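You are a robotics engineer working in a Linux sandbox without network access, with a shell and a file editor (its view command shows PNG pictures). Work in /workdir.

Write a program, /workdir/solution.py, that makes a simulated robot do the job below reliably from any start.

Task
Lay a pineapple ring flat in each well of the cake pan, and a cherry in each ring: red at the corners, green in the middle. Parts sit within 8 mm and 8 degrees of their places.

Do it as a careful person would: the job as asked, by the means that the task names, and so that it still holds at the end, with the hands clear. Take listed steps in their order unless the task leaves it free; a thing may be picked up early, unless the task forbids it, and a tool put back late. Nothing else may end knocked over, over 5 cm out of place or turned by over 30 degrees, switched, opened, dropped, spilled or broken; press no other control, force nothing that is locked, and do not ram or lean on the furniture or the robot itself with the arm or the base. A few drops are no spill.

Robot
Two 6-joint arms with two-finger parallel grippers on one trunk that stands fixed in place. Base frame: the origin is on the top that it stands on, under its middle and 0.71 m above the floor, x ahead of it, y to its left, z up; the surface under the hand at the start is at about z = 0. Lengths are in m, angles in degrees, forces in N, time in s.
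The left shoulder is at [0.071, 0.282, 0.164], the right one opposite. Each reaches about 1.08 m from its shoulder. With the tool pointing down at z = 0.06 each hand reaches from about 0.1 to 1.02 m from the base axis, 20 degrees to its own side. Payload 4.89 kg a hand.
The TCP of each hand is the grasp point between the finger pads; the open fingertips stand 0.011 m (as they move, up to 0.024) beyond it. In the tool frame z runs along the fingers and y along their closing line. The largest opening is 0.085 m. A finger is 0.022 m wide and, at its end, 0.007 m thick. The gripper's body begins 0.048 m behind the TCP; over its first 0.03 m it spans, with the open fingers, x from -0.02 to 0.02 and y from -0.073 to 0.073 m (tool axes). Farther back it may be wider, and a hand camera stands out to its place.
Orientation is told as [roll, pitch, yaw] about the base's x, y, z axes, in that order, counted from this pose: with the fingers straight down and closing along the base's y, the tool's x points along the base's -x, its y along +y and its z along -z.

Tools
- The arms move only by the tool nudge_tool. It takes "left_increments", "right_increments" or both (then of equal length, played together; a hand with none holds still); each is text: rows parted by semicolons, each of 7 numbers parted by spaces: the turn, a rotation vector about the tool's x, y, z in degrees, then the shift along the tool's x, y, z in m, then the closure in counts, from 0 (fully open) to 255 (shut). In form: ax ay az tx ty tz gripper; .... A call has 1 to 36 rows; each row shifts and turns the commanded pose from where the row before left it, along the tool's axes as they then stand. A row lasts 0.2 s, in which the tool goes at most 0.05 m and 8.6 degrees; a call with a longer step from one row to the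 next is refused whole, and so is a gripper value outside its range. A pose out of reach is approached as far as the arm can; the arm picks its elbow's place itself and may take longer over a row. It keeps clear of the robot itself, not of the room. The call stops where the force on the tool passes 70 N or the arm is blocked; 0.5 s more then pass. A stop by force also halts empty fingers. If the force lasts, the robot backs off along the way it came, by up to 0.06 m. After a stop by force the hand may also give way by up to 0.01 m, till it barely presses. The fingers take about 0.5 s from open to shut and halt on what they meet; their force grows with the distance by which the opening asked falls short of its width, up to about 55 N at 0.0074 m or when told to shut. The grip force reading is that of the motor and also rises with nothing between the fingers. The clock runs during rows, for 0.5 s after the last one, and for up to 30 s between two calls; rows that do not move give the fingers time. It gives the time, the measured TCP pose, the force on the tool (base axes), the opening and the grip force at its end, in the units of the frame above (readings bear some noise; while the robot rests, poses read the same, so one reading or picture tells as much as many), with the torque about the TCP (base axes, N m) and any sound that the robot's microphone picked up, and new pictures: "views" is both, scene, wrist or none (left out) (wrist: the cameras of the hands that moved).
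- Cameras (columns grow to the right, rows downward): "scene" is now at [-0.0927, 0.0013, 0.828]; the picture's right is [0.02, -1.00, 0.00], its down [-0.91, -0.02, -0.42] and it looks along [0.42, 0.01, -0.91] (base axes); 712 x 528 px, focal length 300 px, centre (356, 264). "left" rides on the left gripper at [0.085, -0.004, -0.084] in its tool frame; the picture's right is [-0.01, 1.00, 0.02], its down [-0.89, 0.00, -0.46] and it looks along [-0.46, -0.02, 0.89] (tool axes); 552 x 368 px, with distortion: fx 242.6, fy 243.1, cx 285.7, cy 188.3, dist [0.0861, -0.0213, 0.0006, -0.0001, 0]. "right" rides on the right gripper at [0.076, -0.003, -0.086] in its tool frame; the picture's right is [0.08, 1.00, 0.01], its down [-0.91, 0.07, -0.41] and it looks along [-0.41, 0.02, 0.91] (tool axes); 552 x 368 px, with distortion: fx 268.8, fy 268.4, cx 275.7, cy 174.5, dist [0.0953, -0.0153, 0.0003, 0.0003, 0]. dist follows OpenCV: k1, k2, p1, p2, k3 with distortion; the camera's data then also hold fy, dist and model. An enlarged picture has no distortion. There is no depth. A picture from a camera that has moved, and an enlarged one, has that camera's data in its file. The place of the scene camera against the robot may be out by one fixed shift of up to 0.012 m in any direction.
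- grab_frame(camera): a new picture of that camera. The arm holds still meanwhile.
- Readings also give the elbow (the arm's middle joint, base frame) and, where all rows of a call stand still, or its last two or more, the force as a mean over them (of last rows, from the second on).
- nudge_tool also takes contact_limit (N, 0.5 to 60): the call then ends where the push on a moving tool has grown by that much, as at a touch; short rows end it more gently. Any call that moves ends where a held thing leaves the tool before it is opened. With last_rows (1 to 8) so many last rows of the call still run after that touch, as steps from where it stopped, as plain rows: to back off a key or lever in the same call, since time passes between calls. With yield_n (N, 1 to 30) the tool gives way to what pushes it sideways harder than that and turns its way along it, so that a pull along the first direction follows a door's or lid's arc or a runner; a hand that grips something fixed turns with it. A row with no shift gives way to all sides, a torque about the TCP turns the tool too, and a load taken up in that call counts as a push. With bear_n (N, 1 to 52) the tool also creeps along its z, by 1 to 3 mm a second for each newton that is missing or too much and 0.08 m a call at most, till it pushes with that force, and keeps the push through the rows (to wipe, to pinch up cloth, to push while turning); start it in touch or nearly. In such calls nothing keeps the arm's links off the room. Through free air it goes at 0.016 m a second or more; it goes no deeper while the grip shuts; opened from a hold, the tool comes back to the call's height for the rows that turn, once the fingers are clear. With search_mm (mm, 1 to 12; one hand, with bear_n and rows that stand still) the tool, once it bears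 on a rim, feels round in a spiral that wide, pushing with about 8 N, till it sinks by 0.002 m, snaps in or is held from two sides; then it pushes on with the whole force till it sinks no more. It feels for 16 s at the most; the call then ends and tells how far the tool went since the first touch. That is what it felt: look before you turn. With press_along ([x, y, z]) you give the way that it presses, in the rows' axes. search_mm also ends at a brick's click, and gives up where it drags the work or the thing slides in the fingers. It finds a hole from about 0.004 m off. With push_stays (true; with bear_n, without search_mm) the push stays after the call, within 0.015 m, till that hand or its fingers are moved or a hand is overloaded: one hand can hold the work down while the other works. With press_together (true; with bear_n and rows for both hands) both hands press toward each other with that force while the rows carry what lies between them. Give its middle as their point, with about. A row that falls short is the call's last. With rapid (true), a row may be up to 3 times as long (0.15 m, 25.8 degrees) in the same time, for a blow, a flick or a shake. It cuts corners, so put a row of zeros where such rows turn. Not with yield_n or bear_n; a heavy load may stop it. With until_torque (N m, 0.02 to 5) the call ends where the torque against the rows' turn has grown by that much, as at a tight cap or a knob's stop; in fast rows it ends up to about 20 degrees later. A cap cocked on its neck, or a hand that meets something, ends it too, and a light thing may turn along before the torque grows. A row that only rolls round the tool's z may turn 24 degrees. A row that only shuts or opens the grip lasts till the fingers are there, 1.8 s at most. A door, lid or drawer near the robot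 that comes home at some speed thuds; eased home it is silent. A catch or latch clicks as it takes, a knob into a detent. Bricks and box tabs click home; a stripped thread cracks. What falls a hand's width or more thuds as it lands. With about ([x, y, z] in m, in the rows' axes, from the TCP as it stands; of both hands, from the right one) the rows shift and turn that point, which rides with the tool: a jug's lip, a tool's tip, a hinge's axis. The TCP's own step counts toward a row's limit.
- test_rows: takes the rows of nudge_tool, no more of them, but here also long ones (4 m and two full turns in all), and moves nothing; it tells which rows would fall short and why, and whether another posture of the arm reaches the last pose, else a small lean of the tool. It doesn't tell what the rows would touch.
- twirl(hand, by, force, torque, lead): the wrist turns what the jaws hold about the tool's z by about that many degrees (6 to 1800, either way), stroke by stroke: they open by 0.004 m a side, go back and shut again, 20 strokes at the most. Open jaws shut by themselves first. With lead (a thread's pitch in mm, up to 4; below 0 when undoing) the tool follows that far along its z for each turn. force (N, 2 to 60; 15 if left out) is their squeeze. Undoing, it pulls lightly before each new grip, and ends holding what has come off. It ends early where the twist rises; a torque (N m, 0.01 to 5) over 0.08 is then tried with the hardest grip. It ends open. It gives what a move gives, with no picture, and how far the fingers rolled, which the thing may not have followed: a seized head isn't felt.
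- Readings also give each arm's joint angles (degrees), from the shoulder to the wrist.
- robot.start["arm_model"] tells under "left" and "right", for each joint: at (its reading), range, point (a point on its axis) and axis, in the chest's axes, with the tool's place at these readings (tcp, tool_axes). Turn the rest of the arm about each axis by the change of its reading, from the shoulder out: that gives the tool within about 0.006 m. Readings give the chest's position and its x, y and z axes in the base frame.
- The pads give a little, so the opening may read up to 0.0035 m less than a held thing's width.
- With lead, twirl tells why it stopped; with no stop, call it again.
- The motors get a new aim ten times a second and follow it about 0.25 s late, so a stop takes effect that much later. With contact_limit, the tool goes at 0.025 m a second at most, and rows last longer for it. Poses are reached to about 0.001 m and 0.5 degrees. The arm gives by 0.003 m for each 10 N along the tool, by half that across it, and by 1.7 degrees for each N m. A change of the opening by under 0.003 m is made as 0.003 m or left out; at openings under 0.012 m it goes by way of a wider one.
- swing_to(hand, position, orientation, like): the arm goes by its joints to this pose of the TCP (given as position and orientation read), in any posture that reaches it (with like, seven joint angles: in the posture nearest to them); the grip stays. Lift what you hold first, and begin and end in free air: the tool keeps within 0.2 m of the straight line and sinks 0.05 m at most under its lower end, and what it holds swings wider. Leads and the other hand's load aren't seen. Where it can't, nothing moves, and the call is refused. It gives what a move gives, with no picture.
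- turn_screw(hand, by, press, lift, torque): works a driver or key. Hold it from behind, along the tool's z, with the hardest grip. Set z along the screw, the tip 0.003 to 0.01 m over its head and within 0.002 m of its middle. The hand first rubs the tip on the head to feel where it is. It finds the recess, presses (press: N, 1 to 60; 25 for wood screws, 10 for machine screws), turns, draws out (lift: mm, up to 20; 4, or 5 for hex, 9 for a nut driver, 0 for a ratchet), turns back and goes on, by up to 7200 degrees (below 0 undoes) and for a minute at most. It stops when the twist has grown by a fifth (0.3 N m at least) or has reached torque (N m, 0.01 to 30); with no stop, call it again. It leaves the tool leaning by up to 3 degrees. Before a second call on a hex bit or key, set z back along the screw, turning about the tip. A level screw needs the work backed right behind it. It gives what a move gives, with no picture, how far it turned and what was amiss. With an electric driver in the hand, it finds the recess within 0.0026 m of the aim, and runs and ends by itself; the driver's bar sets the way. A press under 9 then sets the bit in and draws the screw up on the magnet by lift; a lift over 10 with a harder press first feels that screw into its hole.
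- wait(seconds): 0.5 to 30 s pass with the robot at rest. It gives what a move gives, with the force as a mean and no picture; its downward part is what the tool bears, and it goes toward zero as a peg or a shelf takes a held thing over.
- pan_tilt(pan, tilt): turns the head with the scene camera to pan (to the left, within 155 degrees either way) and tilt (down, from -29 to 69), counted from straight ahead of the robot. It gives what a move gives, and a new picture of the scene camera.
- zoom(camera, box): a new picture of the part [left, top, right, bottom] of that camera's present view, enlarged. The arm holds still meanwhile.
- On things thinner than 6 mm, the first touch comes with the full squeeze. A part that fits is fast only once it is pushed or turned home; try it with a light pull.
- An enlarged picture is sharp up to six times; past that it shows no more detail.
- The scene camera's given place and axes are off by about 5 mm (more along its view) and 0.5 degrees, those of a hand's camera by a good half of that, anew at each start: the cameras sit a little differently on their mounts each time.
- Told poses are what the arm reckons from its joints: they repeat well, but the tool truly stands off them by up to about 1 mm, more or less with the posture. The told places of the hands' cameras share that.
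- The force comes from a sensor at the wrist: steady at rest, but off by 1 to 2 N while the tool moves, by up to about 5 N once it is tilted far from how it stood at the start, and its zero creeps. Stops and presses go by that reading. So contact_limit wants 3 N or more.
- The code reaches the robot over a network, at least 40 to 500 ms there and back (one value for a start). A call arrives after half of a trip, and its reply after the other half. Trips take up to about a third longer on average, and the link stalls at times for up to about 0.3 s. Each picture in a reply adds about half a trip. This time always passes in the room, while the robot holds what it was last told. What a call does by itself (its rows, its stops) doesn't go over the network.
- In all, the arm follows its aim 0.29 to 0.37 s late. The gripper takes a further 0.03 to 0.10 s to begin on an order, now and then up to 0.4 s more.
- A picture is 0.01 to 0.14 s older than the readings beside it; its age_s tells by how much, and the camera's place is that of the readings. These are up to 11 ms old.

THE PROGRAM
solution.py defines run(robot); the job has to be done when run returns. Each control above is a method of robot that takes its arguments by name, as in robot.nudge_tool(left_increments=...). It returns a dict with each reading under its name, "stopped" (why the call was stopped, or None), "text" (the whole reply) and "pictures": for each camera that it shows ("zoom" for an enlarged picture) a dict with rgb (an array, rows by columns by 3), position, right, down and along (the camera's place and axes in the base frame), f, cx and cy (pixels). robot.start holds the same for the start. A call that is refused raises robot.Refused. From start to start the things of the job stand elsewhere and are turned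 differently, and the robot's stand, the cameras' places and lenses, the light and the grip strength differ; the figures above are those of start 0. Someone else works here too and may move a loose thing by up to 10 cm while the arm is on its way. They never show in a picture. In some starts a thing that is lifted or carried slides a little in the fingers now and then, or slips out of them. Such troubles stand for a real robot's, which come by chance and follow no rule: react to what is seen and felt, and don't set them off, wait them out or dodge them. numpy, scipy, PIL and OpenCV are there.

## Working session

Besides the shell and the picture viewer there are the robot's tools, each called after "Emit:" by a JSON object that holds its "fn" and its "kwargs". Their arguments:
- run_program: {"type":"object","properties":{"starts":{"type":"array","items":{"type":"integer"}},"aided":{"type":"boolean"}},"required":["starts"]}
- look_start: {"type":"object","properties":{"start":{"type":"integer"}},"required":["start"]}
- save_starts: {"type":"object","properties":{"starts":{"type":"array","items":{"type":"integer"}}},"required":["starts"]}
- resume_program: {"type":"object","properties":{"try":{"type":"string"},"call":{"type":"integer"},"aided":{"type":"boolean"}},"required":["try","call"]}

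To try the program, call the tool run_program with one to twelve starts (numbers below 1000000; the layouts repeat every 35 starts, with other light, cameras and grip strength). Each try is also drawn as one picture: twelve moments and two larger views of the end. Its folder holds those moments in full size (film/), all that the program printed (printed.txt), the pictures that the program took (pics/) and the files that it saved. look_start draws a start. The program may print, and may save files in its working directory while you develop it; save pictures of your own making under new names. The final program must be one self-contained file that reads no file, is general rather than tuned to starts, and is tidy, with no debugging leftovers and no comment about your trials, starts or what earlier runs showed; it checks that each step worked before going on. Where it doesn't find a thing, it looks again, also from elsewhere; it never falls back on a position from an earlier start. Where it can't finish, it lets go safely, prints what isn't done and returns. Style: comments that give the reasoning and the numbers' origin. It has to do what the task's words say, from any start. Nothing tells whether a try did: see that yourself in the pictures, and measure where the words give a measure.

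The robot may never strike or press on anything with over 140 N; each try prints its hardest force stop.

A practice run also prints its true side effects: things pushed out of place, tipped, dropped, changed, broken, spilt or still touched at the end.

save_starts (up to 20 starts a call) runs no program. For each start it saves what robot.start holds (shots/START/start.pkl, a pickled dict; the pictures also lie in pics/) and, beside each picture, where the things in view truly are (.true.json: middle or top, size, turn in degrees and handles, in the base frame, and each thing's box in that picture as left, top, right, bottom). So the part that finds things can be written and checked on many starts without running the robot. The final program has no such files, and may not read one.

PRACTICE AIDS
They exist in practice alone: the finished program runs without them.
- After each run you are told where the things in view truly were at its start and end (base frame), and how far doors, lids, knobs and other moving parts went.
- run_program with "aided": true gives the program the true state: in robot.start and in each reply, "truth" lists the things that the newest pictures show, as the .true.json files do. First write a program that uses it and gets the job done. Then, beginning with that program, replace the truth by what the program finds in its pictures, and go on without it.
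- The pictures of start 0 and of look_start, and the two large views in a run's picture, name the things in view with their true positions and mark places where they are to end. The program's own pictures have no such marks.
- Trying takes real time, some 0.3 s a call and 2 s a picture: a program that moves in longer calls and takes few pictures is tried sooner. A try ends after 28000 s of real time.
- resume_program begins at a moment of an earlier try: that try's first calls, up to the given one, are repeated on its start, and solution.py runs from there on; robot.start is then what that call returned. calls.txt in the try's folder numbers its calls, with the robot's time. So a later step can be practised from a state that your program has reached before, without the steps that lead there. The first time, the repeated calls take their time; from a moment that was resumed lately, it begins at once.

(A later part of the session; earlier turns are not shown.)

```bash
cd /workdir/my && cat build.sh && wc -l p*.py && cat p4_job.py
```

```text
#!/bin/sh
cd /workdir/my; cat p[0-9]_*.py "$@" > ../solution.py; python3 -c "import ast;ast.parse(open('/workdir/solution.py').read())"; wc -l ../solution.py
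  200 p1_motion.py
  492 p2_vision.py
  198 p3_plan.py
  503 p4_job.py
 1393 total


# -------------------------------------------------------------------------------------------- the job

KINDS = ("ring", "red", "green")  # in the leaflet's order
NAMES = {"ring": "pineapple ring", "red": "red cherry", "green": "green cherry"}
WELLS_FOR = {"ring": range(6), "red": (0, 1, 4, 5), "green": (2, 3)}
TABLE_AREA = (-0.1, -0.72), (0.8, 0.72)
# Poses of the left hand; the right one mirrors them. They are above everything on the table, well inside
# its edges, and between them the hand cameras see all of it at least twice.
LOOKOUTS = [(0.47, 0.26, 0.35, 0, 0), (0.47, 0.16, 0.35, 0, 0), (0.4, 0.21, 0.35, 0, 0),
            (0.32, 0.16, 0.38, 0, 35), (0.32, 0.26, 0.38, 0, 35)]
# A part travels this far over its tray and over the pan's top: clear of both, with no long way to fall.
HOVER, ABOVE_PAN = 0.047, 0.025
POKING = 0.004  # the opening for touching and sliding things with the fingertips
TRIES = 5  # at one spot
Grasp = namedtuple("Grasp", "arm approach in_hand clearance laying")


def near(place, reach):
    return place[:2] - reach, place[:2] + reach


class Load:
    """A part between the fingers: where it was taken, and its place and tilt in the tool's axes."""

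    def __init__(self, arm, part):
        self.arm, self.origin = arm, arm.pose.copy()
        self.note(part)
        self.in_hand[1] = 0  # closing has centred it

    def note(self, part):
        self.part, axes = part, self.arm.measured_axes()
        self.in_hand, self.tilt = (part.place - self.arm.read("position")) @ axes, np.r_[part.values[5:], 0] @ axes

    def check(self, view):
        """See how the part now sits, and blank it out. One picture tells a ring's height, but not a cherry's."""
        values = [*view.tcp + view.tool @ self.in_hand, *self.part.values[3:5], *(view.tool @ self.tilt)[:2]]
        expected = Part(self.part.kind, values)
        # Edges behind it can be stronger than its own, so the search only widens if it is not where it was.
        for reaches in ((3, 2), (12, 6, 3, 2)):
            seen = expected.fitted([view], z=0.001 * expected.is_ring, tilt=4, reaches=reaches)
            if seen.support > 0.65:
                break
        if self.arm.read("grasp_force") < 1 and (seen.support < 0.35 or seen.tint_in(view) < 0.25):
            raise Slipped(f"a {NAMES[seen.kind]} slipped out")
        between_pads = abs((seen.place - view.tcp) @ view.tool[:, 1]) < 0.0015
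        self.note(seen if seen.support > 0.55 and between_pads else expected)
        outline = self.part.outline(view)[1]
        view.hide(outline + 0.002 * (outline - self.part.place) / self.part.radius)


class Job:
    def __init__(self, robot):
        self.robot = robot
        self.arms = [Arm(robot, "left"), Arm(robot, "right")]
        self.room = self.pan = None
        self.depth = 0.0295  # of a well; measured once the parts are found
        self.tray_heights = []  # as the fingertips felt them
        self.parts = []
        self.tried = []  # the place of each part that a hand set out for
        self.approaches = []  # the poses from which hands came down on parts
        self.failed_lifts = 0  # in a row; each makes the next grip a little deeper and firmer
        self.load = None
        self.surveys = 0

    # ---- what is where

    def sample(self, kind, over=(0, 0)):
        """A part of this kit lying on a tray or on a well's floor, which are equally high."""
        radius, height = (RING, RING_HEIGHT) if kind == "ring" else (CHERRY, CHERRY_HEIGHT)
        height *= self.depth
        return Part(kind, [*over[:2], self.pan.top - self.depth + height / 2, radius * self.pan.pitch, height])

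    def seat_of(self, part):
        """The well in which this part lies as the task asks, with a margin for the cameras; or None.

        A ring only starts up the sloping wall 6 mm from the middle, so one that is this near and low lies flat.
        """
        well = self.pan.well_at(part.place)
        if well not in WELLS_FOR[part.kind] or apart(part.place, self.pan.wells[well]) > 0.0055:
            return None
        return well if part.place[2] < self.sample(part.kind).place[2] + 0.006 else None

    def of_kind(self, kind):
        return [part for part in self.parts if part.kind == kind]

    def seated(self, kind):
        """The parts of this kind that are in place, by their wells."""
        seats = {self.seat_of(part): part for part in self.of_kind(kind)}
        return {well: part for well, part in seats.items() if well is not None}

    def open_wells(self, kind):
        return [well for well in WELLS_FOR[kind] if well not in self.seated(kind)]

    def tries_at(self, place):
        return sum(apart(place, earlier) < 0.015 for earlier in self.tried)

    def view(self, arm):
        if arm.name not in arm.reply["pictures"]:
            arm.move([], look=True)
        return View(arm.reply["pictures"][arm.name], arm)

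    def look_over_table(self):
        """Pictures of the whole table; each survey takes them from slightly different places."""
        shift = np.r_[0.025 * turned([1, 0], 110 * self.surveys) * (self.surveys > 0), 0, 0, 0]
        self.surveys += 1
        views = []
        for pose in LOOKOUTS:
            ways = [[raised(arm.pose, max(0.35 - arm.pose[2], 0)), mirrored(pose + shift, arm)] for arm in self.arms]
            move_together(self.arms, ways, "wrist")
            views += [self.view(arm) for arm in self.arms]
        move_together(self.arms, [[mirrored(PARKED, arm)] for arm in self.arms])
        return views

    def look_over_pan(self, arm, pan):
        """Close pictures of the pan from four sides."""
        views = []
        for z, yaw in ((0.17, -130), (0.17, -40), (0.17, 50), (0.1, 0)):
            spots = pan.centre[:2] + level_grid((-0.08, -0.08), (0.081, 0.081), 0.02).reshape(-1, 2)
            poses = np.c_[spots, np.tile([z, yaw * arm.side, 0], (len(spots), 1))]
            self.go(arm, poses[np.argmin(self.room.cost(arm, poses) + 10 * apart(spots, pan.centre))], look=True)
            views.append(self.view(arm))
        return views

    def survey(self):
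        """Find the pan and the parts; the first time also the room, and how the hand cameras sit."""
        views = self.look_over_table()
        # The pan is about 3 cm high, and its wells lie 8 to 12 cm apart.
        pan = search_pan(views[::2], (0.02, -0.42), (0.65, 0.42), 0.028, np.arange(0.078, 0.117, 0.003))
        if pan:
            pan, support = pan.fitted(views[::2], [0.01, 0.01, 0.02, 3, 0.005, 0.003])
        if not pan or support < 0.35:
            raise Trouble("the pan was not found")
        self.room = Room(self.arms, table_edges(views, 0), tall_points(views[::2]) + tall_points(views[1::2]))
        self.room.note_work(pan, [])
        if self.pan:
            self.pan = Pan([*pan.centre[:2], self.pan.top, pan.yaw, *self.pan.values[4:]])
            self.inspect_pan()
        else:
            self.pan = Pan(np.mean([self.calibrate_camera(arm, pan).values for arm in self.arms[::-1]], 0))
            for view in views:
                view.correct(view.arm.mount_error)
        self.take_stock(views)

    def calibrate_camera(self, arm, pan):
        """Learn how this hand's camera sits; a light touch between four wells gives its height. Returns the pan."""
        views = self.look_over_pan(arm, pan)
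        error, pan, support = calibrate(views, pan)
        if support < 0.45:
            raise Trouble(f"the {arm.name} camera's pictures of the pan do not agree")
        pose = min((self.poke_at(arm, wells.mean(0)) for wells in (pan.wells[:4], pan.wells[2:])), key=lambda o: o[0])[1]
        self.go(arm, raised(pose, 0.02), opening=POKING)
        top = arm.touch_down(raised(pose, -0.016))
        arm.follow([raised(pose, 0.06)], stride=0.015, look=True)
        after = self.view(arm)
        after.correct(error)
        if top is None or pan.fitted([after], [0.003, 0.003, 0, 1, 0, 0])[1] < 0.45:
            raise Trouble("the pan is not where it was")
        arm.mount_error = error + np.r_[views[0].told_axes @ UP * (top - pan.top), 0, 0, 0]
        floors = [Part("red", [*well - self.depth * UP, 0.01, 0]) for well in pan.wells]
        arm.sugar_tint = max(np.median([floor.tint_in(view) for floor in floors for view in views]), 0)
        return Pan([*pan.centre[:2], top, *pan.values[3:]])

    def take_stock(self, views):
        """Add the parts that lie beside the pan; if rings are still missing, also those that lean anywhere."""
        for kind in KINDS:
            like = self.sample(kind)
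            self.add(part for part in gather_parts(views, like, *TABLE_AREA, self.pan)
                     if self.pan.outside(part.place) > 0 and part.foot < like.foot + 0.016 and self.is_real(part, views))
        if self.parts and not self.tried:
            self.depth = float(np.clip(self.pan.top - np.median([part.foot for part in self.parts]), 0.023, 0.036))
        self.room.note_work(self.pan, [part for part in self.parts if part.support > 0.65])
        if len(rings := self.of_kind("ring")) < 6:
            visited = np.array([*self.pan.wells, *self.tried, *(ring.place for ring in rings)])[:, :2]
            self.add(gather_fallen(views, self.sample("ring"), rings, visited.min(0) - 0.12, visited.max(0) + 0.12, self.pan))

    def is_real(self, part, views):
        """A part printed on the leaflet may fit two pictures by chance, but the others show no colour there."""
        tints = [part.tint_in(view) for view in views
                 if view.shows(view.project(part.place)) and not self.pan.hides(view, part.place[None])[0]]
        return np.median(tints or [0]) > 0.42 or (part.is_ring and part.support > 0.7)

    def add(self, parts):
        """Note these parts in their order until the kit is complete, except those that were given up."""
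        for part in parts:
            known = self.of_kind(part.kind)
            new = all(np.linalg.norm(part.place - other.place) > 0.01 for other in known)
            if new and len(known) < len(WELLS_FOR[part.kind]) and self.tries_at(part.place) < TRIES:
                self.parts.append(part)

    def inspect_pan(self):
        """Forget all parts, and note those that close pictures show in and on the pan."""
        views = self.look_over_pan(self.arms[int(self.pan.centre[1] > 0)], self.pan)
        self.parts = []
        self.follow_pan(views)
        found = [part for kind in KINDS for part in gather_parts(views, self.sample(kind), *near(self.pan.centre, 0.23), self.pan)
                 if self.pan.outside(part.place) < 0.01 and part.support > 0.55]
        self.parts = [part for part in found if part.is_ring]
        in_holes = [cherry for ring in self.seated("ring").values() if (cherry := self.cherry_in(ring, views))]
        holes = [ring.place for ring in self.seated("ring").values()]
        self.parts += in_holes + [part for part in found
                                  if not part.is_ring and all(apart(part.place, hole) > 0.009 for hole in holes)]

    def cherry_in(self, ring, views):
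        """The cherry in this ring's hole, or None. Its outline merges with the hole's, so colour decides."""
        for kind, least in (("red", views[0].arm.sugar_tint + 0.25), ("green", 0.3)):
            cherry = self.sample(kind, ring.place)
            tints = [cherry.tint_in(view) for view in views if cherry.outline(view, self.pan)[3].mean() > 0.7]
            if tints and np.percentile(tints, 35) > least:
                return cherry
        return None

    def follow_pan(self, views):
        """Bring the pan's place up to date, with what lies in it."""
        pan, support = self.pan.fitted(views, [0.005, 0.005, 0, 2, 0, 0], (8, 4, 2))
        if support < 0.45:
            raise Trouble("the pan is not where it was")
        for k, part in enumerate(self.parts):
            if self.pan.outside(part.place) < 0:
                carried = pan.centre[:2] + turned((part.place - self.pan.centre)[:2], pan.yaw - self.pan.yaw)
                self.parts[k] = Part(part.kind, [*carried, *part.values[2:]], part.support)
        self.pan = pan
        return support

    def find_again(self, part, view):
        """The part as this picture shows it, if it still lies about where it did."""
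        found = search_parts(view, part, *near(part.place, 2.2 * part.radius + 0.015), self.pan)
        guesses = [part] + [part.moved_to(other.place) for other in found if apart(other.place, part.place) < 0.012]
        if part.tilt > 8:
            guesses.append(part.fitted([view], self.pan, z=0.002, tilt=5, reaches=(12, 8, 5)))
        seen = max((guess.fitted([view], self.pan, radius=0.0005) for guess in guesses), key=lambda fit: fit.support)
        # Glare can whiten a wet ring, so a clear outline is enough for one.
        if seen.support < 0.45 or (seen.tint_in(view) < 0.15 and not (seen.is_ring and seen.support > 0.8)):
            raise Trouble(f"a {NAMES[part.kind]} is not where it was")
        return seen

    # ---- moving

    def way_to(self, arm, goal):
        """A free way to a pose, after the other arm has made room."""
        if goal[2] < PARKED[2]:
            self.park(self.arms[arm is self.arms[0]])
        way = self.room.free_way(arm, arm.pose, goal)
        if way is None:
            raise Trouble(f"the {arm.name} arm has no free way")
        return way

    def go(self, arm, goal, **options):
        arm.follow(self.way_to(arm, goal), **options)

    def park(self, arm):
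        if np.linalg.norm(arm.pose[:3] - mirrored(PARKED, arm)[:3]) > 0.01:
            self.go(arm, mirrored(PARKED, arm), opening=WIDEST)

    def poke_at(self, arm, place):
        """The cost and the pose of the freest attitude in which the fingertips, nearly shut, are at a place."""
        attitudes = np.array(list(itertools.product(range(-180, 181, 15), (0, 10, 20, 30))))
        poses = pose_for(place, UP * tip_reach(POKING), attitudes)
        poses[:, 2] += PAD_HALF * np.sin(np.radians(attitudes[:, 1]))
        cost = self.room.cost(arm, poses) + (attitudes[:, 1] / 15) ** 2 + np.abs(attitudes[:, 0] - arm.pose[3]) / 1000
        return cost.min(), poses[cost.argmin()]

    def plan(self, part, well):
        """Choose the arm, its attitude for taking the part and its yaw for laying it down.

        The lean stays the same throughout, so that the part stays level. It is needed close to an arm's foot.
        """
        yaws, leans = np.arange(-180, 181, 15.0), np.arange(0, 51, 10.0)
        attitudes = np.array([(yaw, lean) for lean in leans for yaw in yaws])
        fingers, in_hand, clearances = fit_fingers(part, attitudes, [p for p in self.parts if p is not part], self.pan)
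        takes, lays = (pose_for(place, in_hand, attitudes) for place in (part.place, self.pan.wells[well]))
        # Glare or a rim would spoil a second try from the same side as well.
        for earlier in self.approaches:
            fingers = fingers + 3 * (apart(earlier, takes) < 0.015) * np.exp(-((attitudes[:, 0] - earlier[3]) / 40) ** 2)
        options = []
        for arm in self.arms:
            take, lay = (np.maximum(self.room.cost(arm, poses), self.room.cost(arm, raised(poses, up)))
                         for poses, up in ((takes, HOVER), (lays, ABOVE_PAN)))
            take += fingers - fingers.min() + (attitudes[:, 1] / 20) ** 2 + np.abs(attitudes[:, 0] - arm.pose[3]) / 1000
            turn = np.abs(yaws[:, None] - yaws) / 500
            total = take.reshape(len(leans), -1, 1) + lay.reshape(len(leans), 1, -1) + turn
            for k, costs in enumerate(total.reshape(len(attitudes), -1) + 3 * (arm.side * part.place[1] < 0)):
                options.append((costs.min(), arm, k, yaws[np.argsort(costs)[[0, 2]]]))
        options = sorted((option for option in options if option[0] < 30), key=lambda option: option[0])
        # The close looks will shift the poses by some millimetres, so there should be room round them.
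        for margin, (_, arm, k, laying_yaws) in itertools.product((0.008, 0.002), options[:4] + options[4:40:3]):
            self.park(self.arms[arm is self.arms[0]])
            hover = raised(takes[k], HOVER)
            approach = self.room.free_way(arm, arm.pose, hover, after=around(hover, margin) + around(takes[k], margin))
            for yaw in laying_yaws if approach is not None else ():
                lay = pose_for(self.pan.wells[well], in_hand[k], (yaw, hover[4]))
                if self.room.free_way(arm, hover, raised(lay, ABOVE_PAN), approach, around(lay, margin)) is not None:
                    return Grasp(arm, approach, in_hand[k], clearances[k], lay[3:])
        raise Trouble(f"a {NAMES[part.kind]} is out of reach")

    # ---- handling

    def grip(self, arm, part, clearance):
        """Close little by little until the pads just bear on the part.

        Little more than a millimetre further on, a cherry can burst and a ring buckles. Empty jaws read up to 0.4 N.
        """
        width = 2 * max(self.sample(part.kind).radius, part.radius)
        first, last, step, least = (0.0005, -0.009, 2, 1.4) if part.is_ring else (-0.0005, -0.006, 1, 1.05)
        for opening in width + np.arange(first, last, -step * PER_COUNT):
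            if arm.pinch(opening, clearance - 0.0005) > least + 0.3 * min(self.failed_lifts, 3):
                return
        self.failed_lifts += 1
        raise Trouble(f"the fingers found no {NAMES[part.kind]}")

    def feel_for(self, arm, part, pose):
        """Come down beside the part until the fingertips touch what it lies on. Returns it at that height."""
        touched = arm.touch_down(raised(pose, part.foot - 0.008 - lowest_tip(pose, arm.opening)))
        if touched is None or touched > part.place[2]:
            return part
        # Touches agree within 0.6 mm, except those on a tray's rim, which are higher.
        self.tray_heights.append(touched)
        self.depth = self.pan.top - np.percentile(self.tray_heights, 30)
        foot, height = min(touched, self.pan.top - self.depth + 0.0006), self.sample(part.kind).height
        return Part(part.kind, [*part.place[:2], foot + height / 2, part.radius, height])

    def take(self, part, grasp):
        arm, attitude, on_tray = grasp.arm, grasp.approach[-1][3:], self.sample(part.kind, part.place)
        in_hand = grasp.in_hand - UP * 0.0015 * min(self.failed_lifts, 3)
        lies_low = part.place[2] < on_tray.place[2] + 0.007 and part.tilt < 8 and self.pan.outside(part.place) > 0
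        self.approaches.append(grasp.approach[-1])
        arm.follow(grasp.approach, opening=2 * on_tray.radius + grasp.clearance, look=True)
        views = [self.view(arm)]
        seen = self.find_again(on_tray if lies_low else part, views[0])
        # A last look with the fingertips just over it.
        pose = pose_for(seen.place, in_hand, attitude)
        arm.follow([raised(pose, seen.top + 0.007 - lowest_tip(pose, arm.opening))], stride=0.015, look=True)
        views.append(self.view(arm))
        seen = self.find_again(seen, views[1])
        if lies_low:
            seen = self.feel_for(arm, seen, pose_for(seen.place, in_hand, attitude)).fitted(views, self.pan, radius=0.0005)
        else:
            seen = seen.fitted(views, self.pan, z=0.002, radius=0.0005)
            arm.touch_down(raised(pose_for(seen.place, in_hand, attitude), -0.001))
        pose = pose_for(seen.place, in_hand, attitude)
        pose[2] = max(pose[2], arm.read("position")[2] + 0.0005)
        arm.follow([pose], stride=0.003)
        if not part.is_ring:
            arm.settle(pose)
        self.grip(arm, seen, grasp.clearance)
        self.load = Load(arm, seen)
        self.carry(raised(pose, HOVER), 0.012)
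        self.parts.remove(part)

    def carry(self, goal, stride):
        """Move with the load, and see at the end that it came along. Returns that picture.

        So light a grip is sometimes taken for a loss, which stops the arm; the picture decides.
        """
        arm = self.load.arm
        for _ in range(8):
            stopped = arm.move(self.way_to(arm, goal) if apart(arm.pose, goal) > 0.015 else [goal], stride, look=True)
            view = self.view(arm)
            try:
                self.load.check(view)
            except Slipped:
                self.load = None
                raise
            if not stopped:
                return view
            if not lost_hold(stopped):
                break
        raise Trouble(stopped)

    def lay(self, well, attitude):
        """Lower the load into a well as far as the fingers fit, let go, and see how it lies."""
        load, target = self.load, self.pan.wells[well]
        arm, kind, ring, views = load.arm, load.part.kind, None, []
        droop = load.part.radius * np.sin(np.radians(load.part.tilt))
        for height, stride in ((ABOVE_PAN, 0.03), (0.012, 0.01)):
            views.append(self.carry(raised(pose_for(target, load.in_hand, attitude), height + droop), stride))
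            self.follow_pan(views[-1:])
            target = self.pan.wells[well].copy()
            if kind != "ring":
                # A cherry has only 1.5 mm of play in the hole, so the ring is measured by the same camera.
                # Where the hand hides too much of it, its place in the pan is known from the last look.
                known = self.sample("ring", self.seated("ring")[well].place)
                seen = known.fitted(views, self.pan, radius=0.0003, reaches=(3, 2))
                ring = seen if seen.support > 0.55 and apart(seen.place, known.place) < 0.0025 else known
                target[:2] = ring.place[:2]
        level = pose_for(target, load.in_hand, attitude)
        if ring:
            release = pose_for(self.sample(kind, target).place, load.in_hand, attitude)
            release[2] += max(ring.top - lowest_tip(release, arm.opening), 0)
            if arm.touch_down(raised(release, 0.006)) is None:
                arm.settle(raised(release, 0.006))
                arm.touch_down(raised(arm.pose, release[2] - arm.read("position")[2]), stride=0.0008)
        else:
            # Beside a ring the fingers fit only 6 mm into the well.
            release = raised(level, self.pan.top - 0.006 - lowest_tip(level, arm.opening))
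            arm.touch_down(release)
        if arm.read("position")[2] > release[2] + (0.008 if ring else 0.005):
            raise Trouble(f"something is in the way of a {NAMES[kind]}")
        if not ring and arm.reply["stopped"]:
            arm.move([raised(arm.pose, 0.003)], stride=0.003)  # so that the fingers have room to open
        arm.move([], opening=arm.opening + (0.007 if ring else 0.004))
        self.load = None
        arm.move([raised(arm.pose, 0.02)], stride=0.008)
        arm.follow([raised(level, 0.055)], stride=0.02, opening=0.07, look=True)
        view = self.view(arm)
        self.follow_pan([view])
        laid = self.cherry_in(ring, [view]) if ring else self.find_again(self.sample(kind, target), view)
        if not laid or self.seat_of(laid) != well:
            raise Trouble(f"a {NAMES[kind]} did not come to lie in its place")
        self.parts.append(laid)

    def centre_ring(self, ring, well):
        """Slide a ring that lies askew in a well to its middle, with the fingertips resting lightly on its hole."""
        middle = self.sample("ring", self.pan.wells[well])
        (_, pose), arm = min(((self.poke_at(arm, ring.place), arm) for arm in self.arms), key=lambda option: option[0][0])
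        self.go(arm, raised(pose, HOVER), opening=POKING, look=True)
        view = self.view(arm)
        self.follow_pan([view])
        seen = self.find_again(ring, view)
        arm.touch_down(pose + [*(seen.place - ring.place)[:2], 0, 0, 0])
        arm.move([arm.pose + [*(middle.place - seen.place)[:2], 0, 0, 0]], stride=0.001, bear_n=3)
        arm.follow([raised(arm.pose, 0.08)], stride=0.01, look=True)
        self.parts = [part for part in self.parts if apart(part.place, ring.place) > 0.005]
        self.parts.append(self.find_again(middle, self.view(arm)))

    def next_task(self, patient):
        """The next part and its well, or None.

        Of a heap the top comes first. So do far wells, so that no load passes over finished ones.
        """
        for kind in KINDS:
            wells = [well for well in self.open_wells(kind) if kind == "ring" or well in self.seated("ring")]
            loose = [part for part in self.of_kind(kind) if self.seat_of(part) is None and self.tries_at(part.place) < TRIES]
            if wells and loose:
                part = min(loose, key=lambda part: self.pan.outside(part.place))
                part = max((p for p in loose if apart(p.place, part.place) < 2 * part.radius), key=lambda p: p.place[2])
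                wells = [well for well in wells if well != self.pan.well_at(part.place)] or wells
                return part, max(wells, key=lambda well: apart(self.pan.wells[well], np.mean([p.place for p in loose], 0)))
            if wells and patient:
                raise Trouble(f"a {NAMES[kind]} is missing")
        return None

    def work(self, patient):
        while task := self.next_task(patient):
            part, well = task
            self.tried.append(part.place)
            under = self.pan.well_at(part.place)
            if part.is_ring and under in self.open_wells("ring") and part.foot < self.sample("ring").place[2]:
                self.centre_ring(part, under)
                continue
            grasp = self.plan(part, well)
            try:
                self.take(part, grasp)
            except Slipped:
                self.failed_lifts += 1
                continue
            self.failed_lifts = 0
            self.lay(well, grasp.laying)
            if under is not None:
                self.survey()  # it may have hidden something in that well

    def withdraw(self):
        """Put back what is still held, and take both hands up and away."""
        if load := self.load:
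            self.load, above = None, raised(load.origin, HOVER)
            load.arm.move([raised(load.arm.pose, max(above[2] - load.arm.pose[2], 0))], stride=0.012)
            load.arm.move(self.way_to(load.arm, above), stride=0.03)
            load.arm.touch_down(load.origin)
        for arm in self.arms:
            if arm.pose[2] < 0.09:
                arm.move([], opening=arm.opening + 0.005)
                arm.move([raised(arm.pose, 0.09 - arm.pose[2])], stride=0.015)
        for arm in self.arms if self.room else ():
            self.park(arm)

    def not_done(self):
        if not self.pan:
            return ["all of it"]
        return [f"{len(self.open_wells(kind))} x {NAMES[kind]}" for kind in KINDS if self.open_wells(kind)]


def run(robot):
    job = Job(robot)
    idle_rounds = 0
    while idle_rounds < 4 and job.surveys < 16:
        tries = len(job.tried)
        try:
            job.survey()
            job.work(patient=idle_rounds < 2)
            job.inspect_pan()
            job.withdraw()
            if not job.not_done():
                print("Done: each well holds its ring and its cherry.")
                return
        except (Trouble, robot.Refused) as trouble:
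            print("Looking again:", trouble)
            try:
                job.withdraw()
            except (Trouble, robot.Refused) as trouble:
                print("While taking the hands away:", trouble)
        idle_rounds = idle_rounds + 1 if len(job.tried) == tries else 0
    print("Not in place:", ", ".join(job.not_done()))
```

```bash
cd /workdir/my && cat p1_motion.py p3_plan.py
```

```text
"""Pineapple rings and cherries into the six wells of a cake pan.

Lengths are in m, angles in degrees, forces in N. A pose is (x, y, z, yaw, lean): the hand is turned
by yaw about the vertical and leans about its closing line, so that the pads always stay upright.
"""
import itertools
from collections import namedtuple

import cv2
import numpy as np
from scipy import ndimage
from scipy.optimize import least_squares
from scipy.spatial.transform import Rotation

UP = np.array([0.0, 0.0, 1.0])

# Links of an arm, from robot.start["arm_model"]: upper arm, forearm, the hand's sideways offset from
# the first axis, the link between the wrist's axes, and from the wrist's centre to the TCP.
UPPER_ARM, FOREARM, SIDE_OFFSET, WRIST_LINK, HAND = 0.425, 0.392, 0.134, 0.100, 0.242
# The opening as read at 0 counts, and its change for each count.
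WIDEST, PER_COUNT = 0.0852, 0.000334
PAD_HALF, PAD_THICK = 0.011, 0.007


class Trouble(Exception):
    """A step did not work; the job looks again and decides anew."""


class Slipped(Trouble):
    """The part is no longer between the fingers."""


def frames(poses):
    """The tool's axes (as columns) for one pose or many."""
    turn = Rotation.from_euler("ZY", np.asarray(poses, float)[..., 3:5], degrees=True)
    return turn.as_matrix() * [-1, 1, -1]


def raised(pose, by):
    return np.asarray(pose, float) + [0, 0, by, 0, 0]


def tip_reach(opening):
    """How far the fingertips stand beyond the TCP: they swing on 57.5 mm links, 11 mm open, 24 mm shut."""
    return np.sqrt(0.0575 ** 2 - (opening / 2 - 0.0055) ** 2) - 0.033


def lowest_tip(pose, opening):
    """The height of the fingertips' lowest corner."""
    return pose[2] + (frames(pose) @ [-PAD_HALF, 0, tip_reach(opening)])[2]


def counts_for(opening):
    return int(np.clip(round((WIDEST - opening) / PER_COUNT), 0, 255))


def lost_hold(stopped):
    return bool(stopped) and "left the tool" in stopped


class Arm:
    """One arm: its commanded pose and opening, its latest readings, and its moves."""

    def __init__(self, robot, name):
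        self.robot, self.name, self.reply = robot, name, robot.start
        self.base = np.add(robot.start["arm_model"][name]["point"][0], robot.start["chest position"])
        self.side = np.sign(self.base[1])
        self.counts = 0
        self.mount_error = np.zeros(6)
        self.sugar_tint = 0.0  # how red an empty well looks to its camera
        self.pose = np.zeros(5)
        self.take_measured_pose()

    def read(self, what):
        return np.array(self.reply[f"{self.name}_{what}"], float)

    @property
    def opening(self):
        return WIDEST - PER_COUNT * self.counts

    def measured_axes(self):
        return Rotation.from_euler("xyz", self.read("orientation"), degrees=True).as_matrix() * [-1, 1, -1]

    def take_measured_pose(self):
        _, lean, yaw = self.read("orientation")
        yaw += 360 * round((self.pose[3] - yaw) / 360)
        self.pose = np.r_[self.read("position"), yaw, lean]
        self.axes = self.measured_axes()

    def rows(self, poses):
        """Text for nudge_tool that leads from the commanded pose through these poses."""
        rows, position, axes = [], self.pose[:3], self.axes
        for pose in poses:
            turn = Rotation.from_matrix(axes.T @ frames(pose)).as_rotvec(degrees=True)
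            shift = axes.T @ (pose[:3] - position)
            rows.append(" ".join(f"{v:.6f}" for v in (*turn, *shift)) + f" {self.counts}")
            position, axes = pose[:3], frames(pose)
        return "; ".join(rows)

    def steps(self, way, stride=0.04, turn=8.0, ease=(0.4,)):
        """Cut a way into rows, with a short one at each corner so that nothing is jerked."""
        poses, start = [], self.pose
        for end in np.asarray(way, float):
            change = end - start
            size = max(np.linalg.norm(change[:3]) / stride, np.linalg.norm(change[3:]) / turn)
            if size > 1e-3:
                shares = np.r_[ease, np.ones(int(np.ceil(size - 2 * sum(ease)))), ease]
                poses += [start + change * share for share in np.cumsum(shares) / shares.sum()]
            start = end
        return poses

    def note(self, reply, goal):
        """Keep track of the commanded pose, from which the next rows count. Returns why the call ended early."""
        self.reply = reply
        self.pose, self.axes = np.array(goal, float), frames(goal)
        askew = np.degrees(Rotation.from_matrix(self.axes.T @ self.measured_axes()).magnitude())
        miss = np.linalg.norm(self.read("position") - self.pose[:3])
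        # The arm settles within 1 mm and 0.5 degrees; a larger miss means that the reckoning has drifted.
        if askew > 0.6:
            self.take_measured_pose()
        elif reply["stopped"] or miss > 0.001:
            self.pose[:3] = self.read("position")
        short = miss > (0.002 if "out of reach" in reply["text"] else 0.015) or askew > 3
        return reply["stopped"] or (f"the {self.name} arm fell short" if short else None)

    def move(self, way, stride=0.04, opening=None, look=False, **options):
        """Move along a way. Returns why it ended early, or None."""
        if opening is not None:
            self.counts = counts_for(opening)
        poses = self.steps(way, stride)
        # Rows at rest let the arm, which lags 0.37 s, settle before the picture.
        poses += [poses[-1] if poses else self.pose] * 2
        while poses:
            part, poses = poses[:36], poses[36:]
            views = "wrist" if look and not poses else "none"
            reply = self.robot.nudge_tool(**{f"{self.name}_increments": self.rows(part)}, views=views, **options)
            if stopped := self.note(reply, part[-1]):
                return stopped
        return None

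    def follow(self, way, **options):
        """Move along a way on which nothing should stop the arm."""
        stopped = self.move(way, **options)
        if lost_hold(stopped):  # as is told when both fingertips part from what they touched
            stopped = self.move(way, **options)
        if stopped:
            raise Trouble(stopped)

    def touch_down(self, goal, stride=0.002):
        """Go over a pose and slowly down to it. Returns the height at which the fingertips met something, or None."""
        for _ in range(4):
            stopped = self.move([np.r_[goal[:2], self.pose[2], goal[3:]], goal], stride, contact_limit=3)
            if not lost_hold(stopped):
                break
        return lowest_tip(np.r_[self.read("position"), goal[3:]], self.opening) if stopped else None

    def settle(self, goal):
        """Take up the last millimetre by which the arm stops beside a pose."""
        for _ in range(3):
            miss = goal[:3] - self.read("position")
            if np.linalg.norm(miss) > 0.0005:
                self.move([self.pose + [*miss * 0.7, 0, 0]])

    def pinch(self, opening, run_up):
        """Close to this opening from one that is wider by run_up, as the jaws make no step under 3 mm.

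        Returns the grip's reading.
        """
        self.counts = counts_for(opening)
        rows = [f"0 0 0 0 0 0 {counts}" for counts in [counts_for(opening + run_up)] * 2 + [self.counts] * 2]
        self.reply = self.robot.nudge_tool(**{f"{self.name}_increments": "; ".join(rows)})
        if self.reply["stopped"]:
            self.move([])
        return float(self.read("grasp_force"))

    def can_follow(self, way):
        """Ask the robot whether the arm gets along this way without meeting itself."""
        for stride in (0.05, 0.08, 0.12, 0.2, 0.4):
            if len(poses := self.steps(way, stride, 300 * stride, ease=())) <= 36:
                break
        if not poses:
            return True
        try:
            return "fall short" not in self.robot.test_rows(**{f"{self.name}_increments": self.rows(poses)})["text"]
        except self.robot.Refused:
            return False


def move_together(arms, ways, views="none"):
    """Both arms follow their ways in the same calls."""
    steps = [arm.steps(way) for arm, way in zip(arms, ways)]
    count = max(map(len, steps)) + 2
    steps = [poses + [np.array(way[-1], float)] * (count - len(poses)) for poses, way in zip(steps, ways)]
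    for first in range(0, count, 36):
        parts = [poses[first:first + 36] for poses in steps]
        rows = {f"{arm.name}_increments": arm.rows(part) for arm, part in zip(arms, parts)}
        reply = arms[0].robot.nudge_tool(**rows, views=views if first + 36 >= count else "none")
        for stopped in [arm.note(reply, part[-1]) for arm, part in zip(arms, parts)]:
            if stopped:
                raise Trouble(stopped)


# ------------------------------------------------------------------------------------------- planning

# Balls that cover a hand, as (x, y, z, radius) in the tool's axes: fingers, knuckles, camera, then
# the gripper's body up to the wrist.
HAND_BALLS = np.array([(0, -0.035, -0.015, 0.018), (0, 0.035, -0.015, 0.018), (0, -0.05, -0.06, 0.024),
                       (0, 0.05, -0.06, 0.024), (0.082, 0, -0.095, 0.03), (0, 0, -0.1, 0.042),
                       (0, 0, -0.15, 0.042), (0, 0, -0.2, 0.042), (0, 0, -0.27, 0.05)])
RADII = np.r_[HAND_BALLS[:, 3], 0.05, 0.045, 0.06, 0.06]  # with both ends of the wrist's and the elbow's barrel
PARKED = (0.46, 0.22, 0.55, 0, 0)  # the idle hand waits above the working one's wrist


def mirrored(pose, arm):
    """A pose of the left hand, as it applies to this arm."""
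    return np.multiply(pose, [1, arm.side, 1, arm.side, 1])


def shortfall(clearance, wanted):
    """A cost: 0 with the wanted clearance, 1 at a touch, and more beyond."""
    return np.maximum(1 - clearance / wanted, 0) ** 2


def from_segment(points, start, end):
    """For each pose, the distances of its points from its segment."""
    points, line = points - start[:, None], (end - start)[:, None]
    share = np.clip((points * line).sum(2) / (line * line).sum(2), 0, 1)
    return np.linalg.norm(points - share[..., None] * line, axis=2)


def posture(arm, poses):
    """For each pose: the middles of the balls that cover the arm, its heading, its shoulder and its stretch."""
    axes = frames(poses)
    hand = poses[:, None, :3] + HAND_BALLS[:, :3] @ axes.transpose(0, 2, 1)
    centre = poses[:, :3] - HAND * axes[..., 2] - arm.base
    swing = np.arcsin(SIDE_OFFSET / np.maximum(apart(centre, UP), SIDE_OFFSET))
    heading = np.arctan2(centre[:, 1], centre[:, 0]) + arm.side * swing
    ahead = np.c_[np.cos(heading), np.sin(heading), 0 * heading]
    inward = arm.side * np.cross(ahead, UP)
    link = arm.side * np.cross(inward, axes[..., 2])
    wrist = centre - WRIST_LINK * link / np.linalg.norm(link, axis=1, keepdims=True)
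    reach = (wrist * ahead).sum(1)
    stretch = np.hypot(reach, wrist[:, 2])
    bend = (UPPER_ARM ** 2 + stretch ** 2 - FOREARM ** 2) / (2 * UPPER_ARM * stretch)
    rise = (np.arctan2(wrist[:, 2], reach) + np.arccos(np.clip(bend, -1, 1)))[:, None]
    elbow = UPPER_ARM * (np.cos(rise) * ahead + np.sin(rise) * UP)
    joints = np.stack([wrist, wrist - 0.147 * inward, elbow + 0.027 * inward, elbow + 0.147 * inward], 1)
    return np.concatenate([hand, arm.base + joints], 1), np.degrees(heading), arm.base + 0.138 * inward, stretch


def pad_point(part, aside, lean):
    """Where the part's middle lies in the hand, when it is taken this far aside from the pads' middle.

    A ring's side is round, so the pads reach half way from its middle to its foot. A cherry topples if it
    falls more than 2 mm, and the fingers do not fit into a ring: it is taken just a ring's height over its foot.
    Much higher it is squeezed out, so a leaning pad's low corner is only half made up for.
    """
    aside, lean = np.broadcast_arrays(aside, np.radians(lean))
    edge = np.stack([aside, 0 * aside, 0 * aside + tip_reach(2 * part.radius)], -1)
    if part.is_ring:
        return edge - UP * part.height / 4
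    hanging = (RING_HEIGHT / CHERRY_HEIGHT - 0.5) * part.height + (PAD_HALF + aside) * np.sin(lean) / 2
    return edge + hanging[..., None] * np.stack([-np.sin(lean), 0 * lean, np.cos(lean)], -1)


def around(pose, margin):
    return [np.add(pose, [x, y, 0, 0, 0]) for x, y in ((margin, 0), (0, margin), (-margin, 0), (0, -margin), (0, 0))]


def pose_for(place, in_hand, attitude):
    """The pose with this yaw and lean that brings a point of the hand to a place."""
    attitude = np.asarray(attitude, float)
    pose = np.concatenate([np.zeros((*attitude.shape[:-1], 3)), attitude], -1)
    pose[..., :3] = place - (frames(pose) @ in_hand[..., None])[..., 0]
    return pose


class Room:
    """What the arms have to keep off: the walls round the table, the things on it, and the robot itself."""

    CELL, LOW, HIGH = 0.01, (-0.3, -1.0), (1.2, 1.0)

    def __init__(self, arms, edges, tall):
        self.arms, self.edges = arms, edges
        self.spots = level_grid(self.LOW, self.HIGH, self.CELL)
        # Tops are seldom matched, so what shows above 5 cm is taken as a jar of 13 cm, and what shows
        # above a jar as high as the leaflet, 30 cm. Two pictures must agree, as single ones have specks.
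        self.taken = {}
        for seen_above, height in ((0.05, 0.13), (0.145, 0.3)):
            marks = [self.marked(points[points[:, 2] >= seen_above]) for points in tall]
            witnesses = sum(ndimage.maximum_filter(mark, 3).astype(int) for mark in marks)
            self.taken[height] = np.any(marks, 0) & (witnesses >= 2)
        self.to_things, self.to_work = {}, None

    def marked(self, points):
        edges = [np.r_[line, line[-1] + self.CELL] - self.CELL / 2 for line in (self.spots[:, 0, 0], self.spots[0, :, 1])]
        return np.histogram2d(points[:, 0], points[:, 1], edges)[0] >= 2

    def note_work(self, pan, parts):
        """Nothing tall stands on the pan or among the parts; nearer than 0.2 m only the robot itself was seen."""
        work = pan.outside(self.spots) < 0.015
        for part in parts:
            work |= apart(self.spots, part.place) < part.radius + 0.03
        self.to_work = ndimage.distance_transform_edt(~work) * self.CELL
        for height, taken in self.taken.items():
            taken = taken & ~work & (self.spots[..., 0] > 0.2)
            taken[-1, -1] = True
            self.to_things[height] = (ndimage.distance_transform_edt(~taken) - 0.5) * self.CELL

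    def cost(self, arm, poses):
        """How crowded the arm is in each pose: under about 1 it has room, from about 10 on it touches."""
        balls, heading, shoulder, stretch = posture(arm, poses)
        other = self.arms[arm is self.arms[0]]
        other_balls, _, other_shoulder, _ = posture(other, mirrored(PARKED, other)[None])
        hand, size, z = balls[:, :len(HAND_BALLS)], HAND_BALLS[:, 3], balls[..., 2]

        # The robot keeps its hands this far from its upper arms, their feet and the head's post, and it
        # cannot fold an arm tighter than this (measured with test_rows, which has the last word).
        own = [from_segment(hand, shoulder, balls[:, -1]) - 0.097,
               from_segment(hand, other_shoulder, other_balls[:, -1]) - 0.097, apart(hand, UP) - 0.03]
        own += [from_segment(hand, foot[None] * [1, 1, 0], foot[None]) - 0.085 for foot in (arm.base, other.base)]
        cost = 10 * shortfall((np.array(own) - size).min((0, 2)), 0.015)
        folded = np.min([stretch - 0.155, 0.8 - stretch, apart(hand[:, -1], arm.base) - 0.19], 0)
        cost += 10 * shortfall(folded, 0.015)
        cost += 10 * shortfall(170 - np.abs(poses[:, 3] - heading), 20)
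        between = np.linalg.norm(balls[:, :, None] - other_balls, axis=3) - RADII[:, None] - RADII
        cost += 10 * shortfall(between.min((1, 2)), 0.06)

        # Walls stand right at the table's right and back edge; at its left there is only a counter.
        for (normal, distance), height in zip(self.edges, (np.inf, np.inf, 0.25)):
            clearance = np.maximum(distance - balls[..., :2] @ normal, z - height) - RADII
            cost += 10 * shortfall(clearance.min(1), 0.04)

        cells = np.moveaxis((balls[..., :2] - self.LOW) / self.CELL, -1, 0)
        unknown = ndimage.map_coordinates(self.to_work, cells, order=1, mode="nearest")
        for height, to_things in self.to_things.items():
            aside = ndimage.map_coordinates(to_things, cells, order=1, mode="nearest")
            cost += 10 * shortfall((np.hypot(aside, np.maximum(z - height, 0)) - RADII).min(1), 0.04)
            # Glass may have been missed, so the hand's low parts had better stay over the work.
            cost += 5 * (unknown * (z - RADII < height)).max(1) * (1 if height < 0.2 else 0.3)
        return cost

    def ways(self, arm, start, goal):
        """Ways from one pose to another, the freest, lowest and shortest first, each with its cost."""
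        ways = []
        detours = ((0, 0), (0.07, 0), (0.14, 0), (-0.07, 0), (0, 0.07), (0, -0.07))
        for level, detour, turn in itertools.product((0, 0.18, 0.35), detours, (0.5, 0, 1)):
            up, over = (raised(pose, max(level - pose[2], 0)) for pose in (start, goal))
            middle = np.r_[(up[:3] + over[:3]) / 2 + (*detour, 0), up[3:] + turn * (over[3:] - up[3:])]
            ways.append([start, up, middle, over, goal])
        ways = np.array(ways)
        legs = np.diff(ways, axis=1)
        samples = ways[:, :-1, None] + legs[:, :, None] * np.linspace(0, 1, 8)[1:, None]
        crowding = self.cost(arm, samples.reshape(-1, 5)).reshape(len(ways), -1)
        length = np.maximum(np.linalg.norm(legs[..., :3], axis=2), np.linalg.norm(legs[..., 3:], axis=2) / 1000).sum(1)
        cost = crowding.max(1) + crowding.mean(1) + 4 * length
        return [(ways[k, 1:], crowding[k].max()) for k in np.argsort(cost, kind="stable")]

    def free_way(self, arm, start, goal, before=(), after=()):
        """The best way that the robot confirms, when it comes between the given poses; or None."""
        ways = self.ways(arm, start, goal)
        bearable = [way for way, crowding in ways if crowding < max(6, ways[0][1] + 1)]
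        # Neighbours in the ranking fail alike, so the trials are spread over it.
        for rank in (0, 1, 3, 7, 15, 30):
            if rank < len(bearable) and arm.can_follow([*before, *bearable[rank], *after]):
                return bearable[rank]
        return None


def finger_room(poses, opening, others, pan):
    """For each pose, the gap between the fingertips and the nearest other part or the pan."""
    tip = tip_reach(opening)
    # A finger is about 4 mm thicker 15 mm above its tip.
    corners = np.array([(x, side * (opening / 2 + y), tip - up) for x in (-PAD_HALF, 0, PAD_HALF) for side in (-1, 1)
                        for y, up in ((0, 0), (PAD_THICK, 0), (PAD_THICK + 0.004, 0.015))])
    points = poses[:, None, :3] + corners @ frames(poses).transpose(0, 2, 1)
    gaps = [np.maximum(apart(points, part.place) - part.radius, points[..., 2] - part.top) for part in others]
    return np.min(gaps + [pan.gap(points)], axis=(0, 2))


def fit_fingers(part, attitudes, others, pan):
    """For each attitude, the best way for the fingers round a part: its cost, the part's place in the hand,
    and how much wider than the part they come down.
    """
    # A leaning pad takes the part nearer to its low corner, so that this corner stays off what lies below.
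    lean = attitudes[:, 1]
    usual = np.interp(lean, (0, 10, 20), (0, -0.003, -0.006) if part.is_ring else (0, -0.006, -0.008))
    choices = np.array(list(itertools.product((0, -0.003, -0.006, -0.008, 0.004, 0.008), (0.01, 0.0045))))
    costs = []
    for aside, clearance in choices:
        poses = pose_for(part.place, pad_point(part, aside, lean), attitudes)
        room = finger_room(poses, 2 * part.radius + clearance, others, pan)
        too_low = np.maximum(aside - usual, 0) * np.sin(np.radians(lean))
        costs.append(6 * np.sqrt(shortfall(room, 0.005)) + 200 * np.abs(aside - usual) + 3000 * too_low + (clearance < 0.01))
    aside, clearance = choices[np.argmin(costs, 0)].T
    # A tilted ring is taken across its level diameter.
    slope = np.abs(np.cross(frames(poses)[..., 1], np.r_[part.values[5:], 0])[:, 2]) * (part.tilt > 8)
    return np.min(costs, 0) + 20 * slope, pad_point(part, aside, lean), clearance
```

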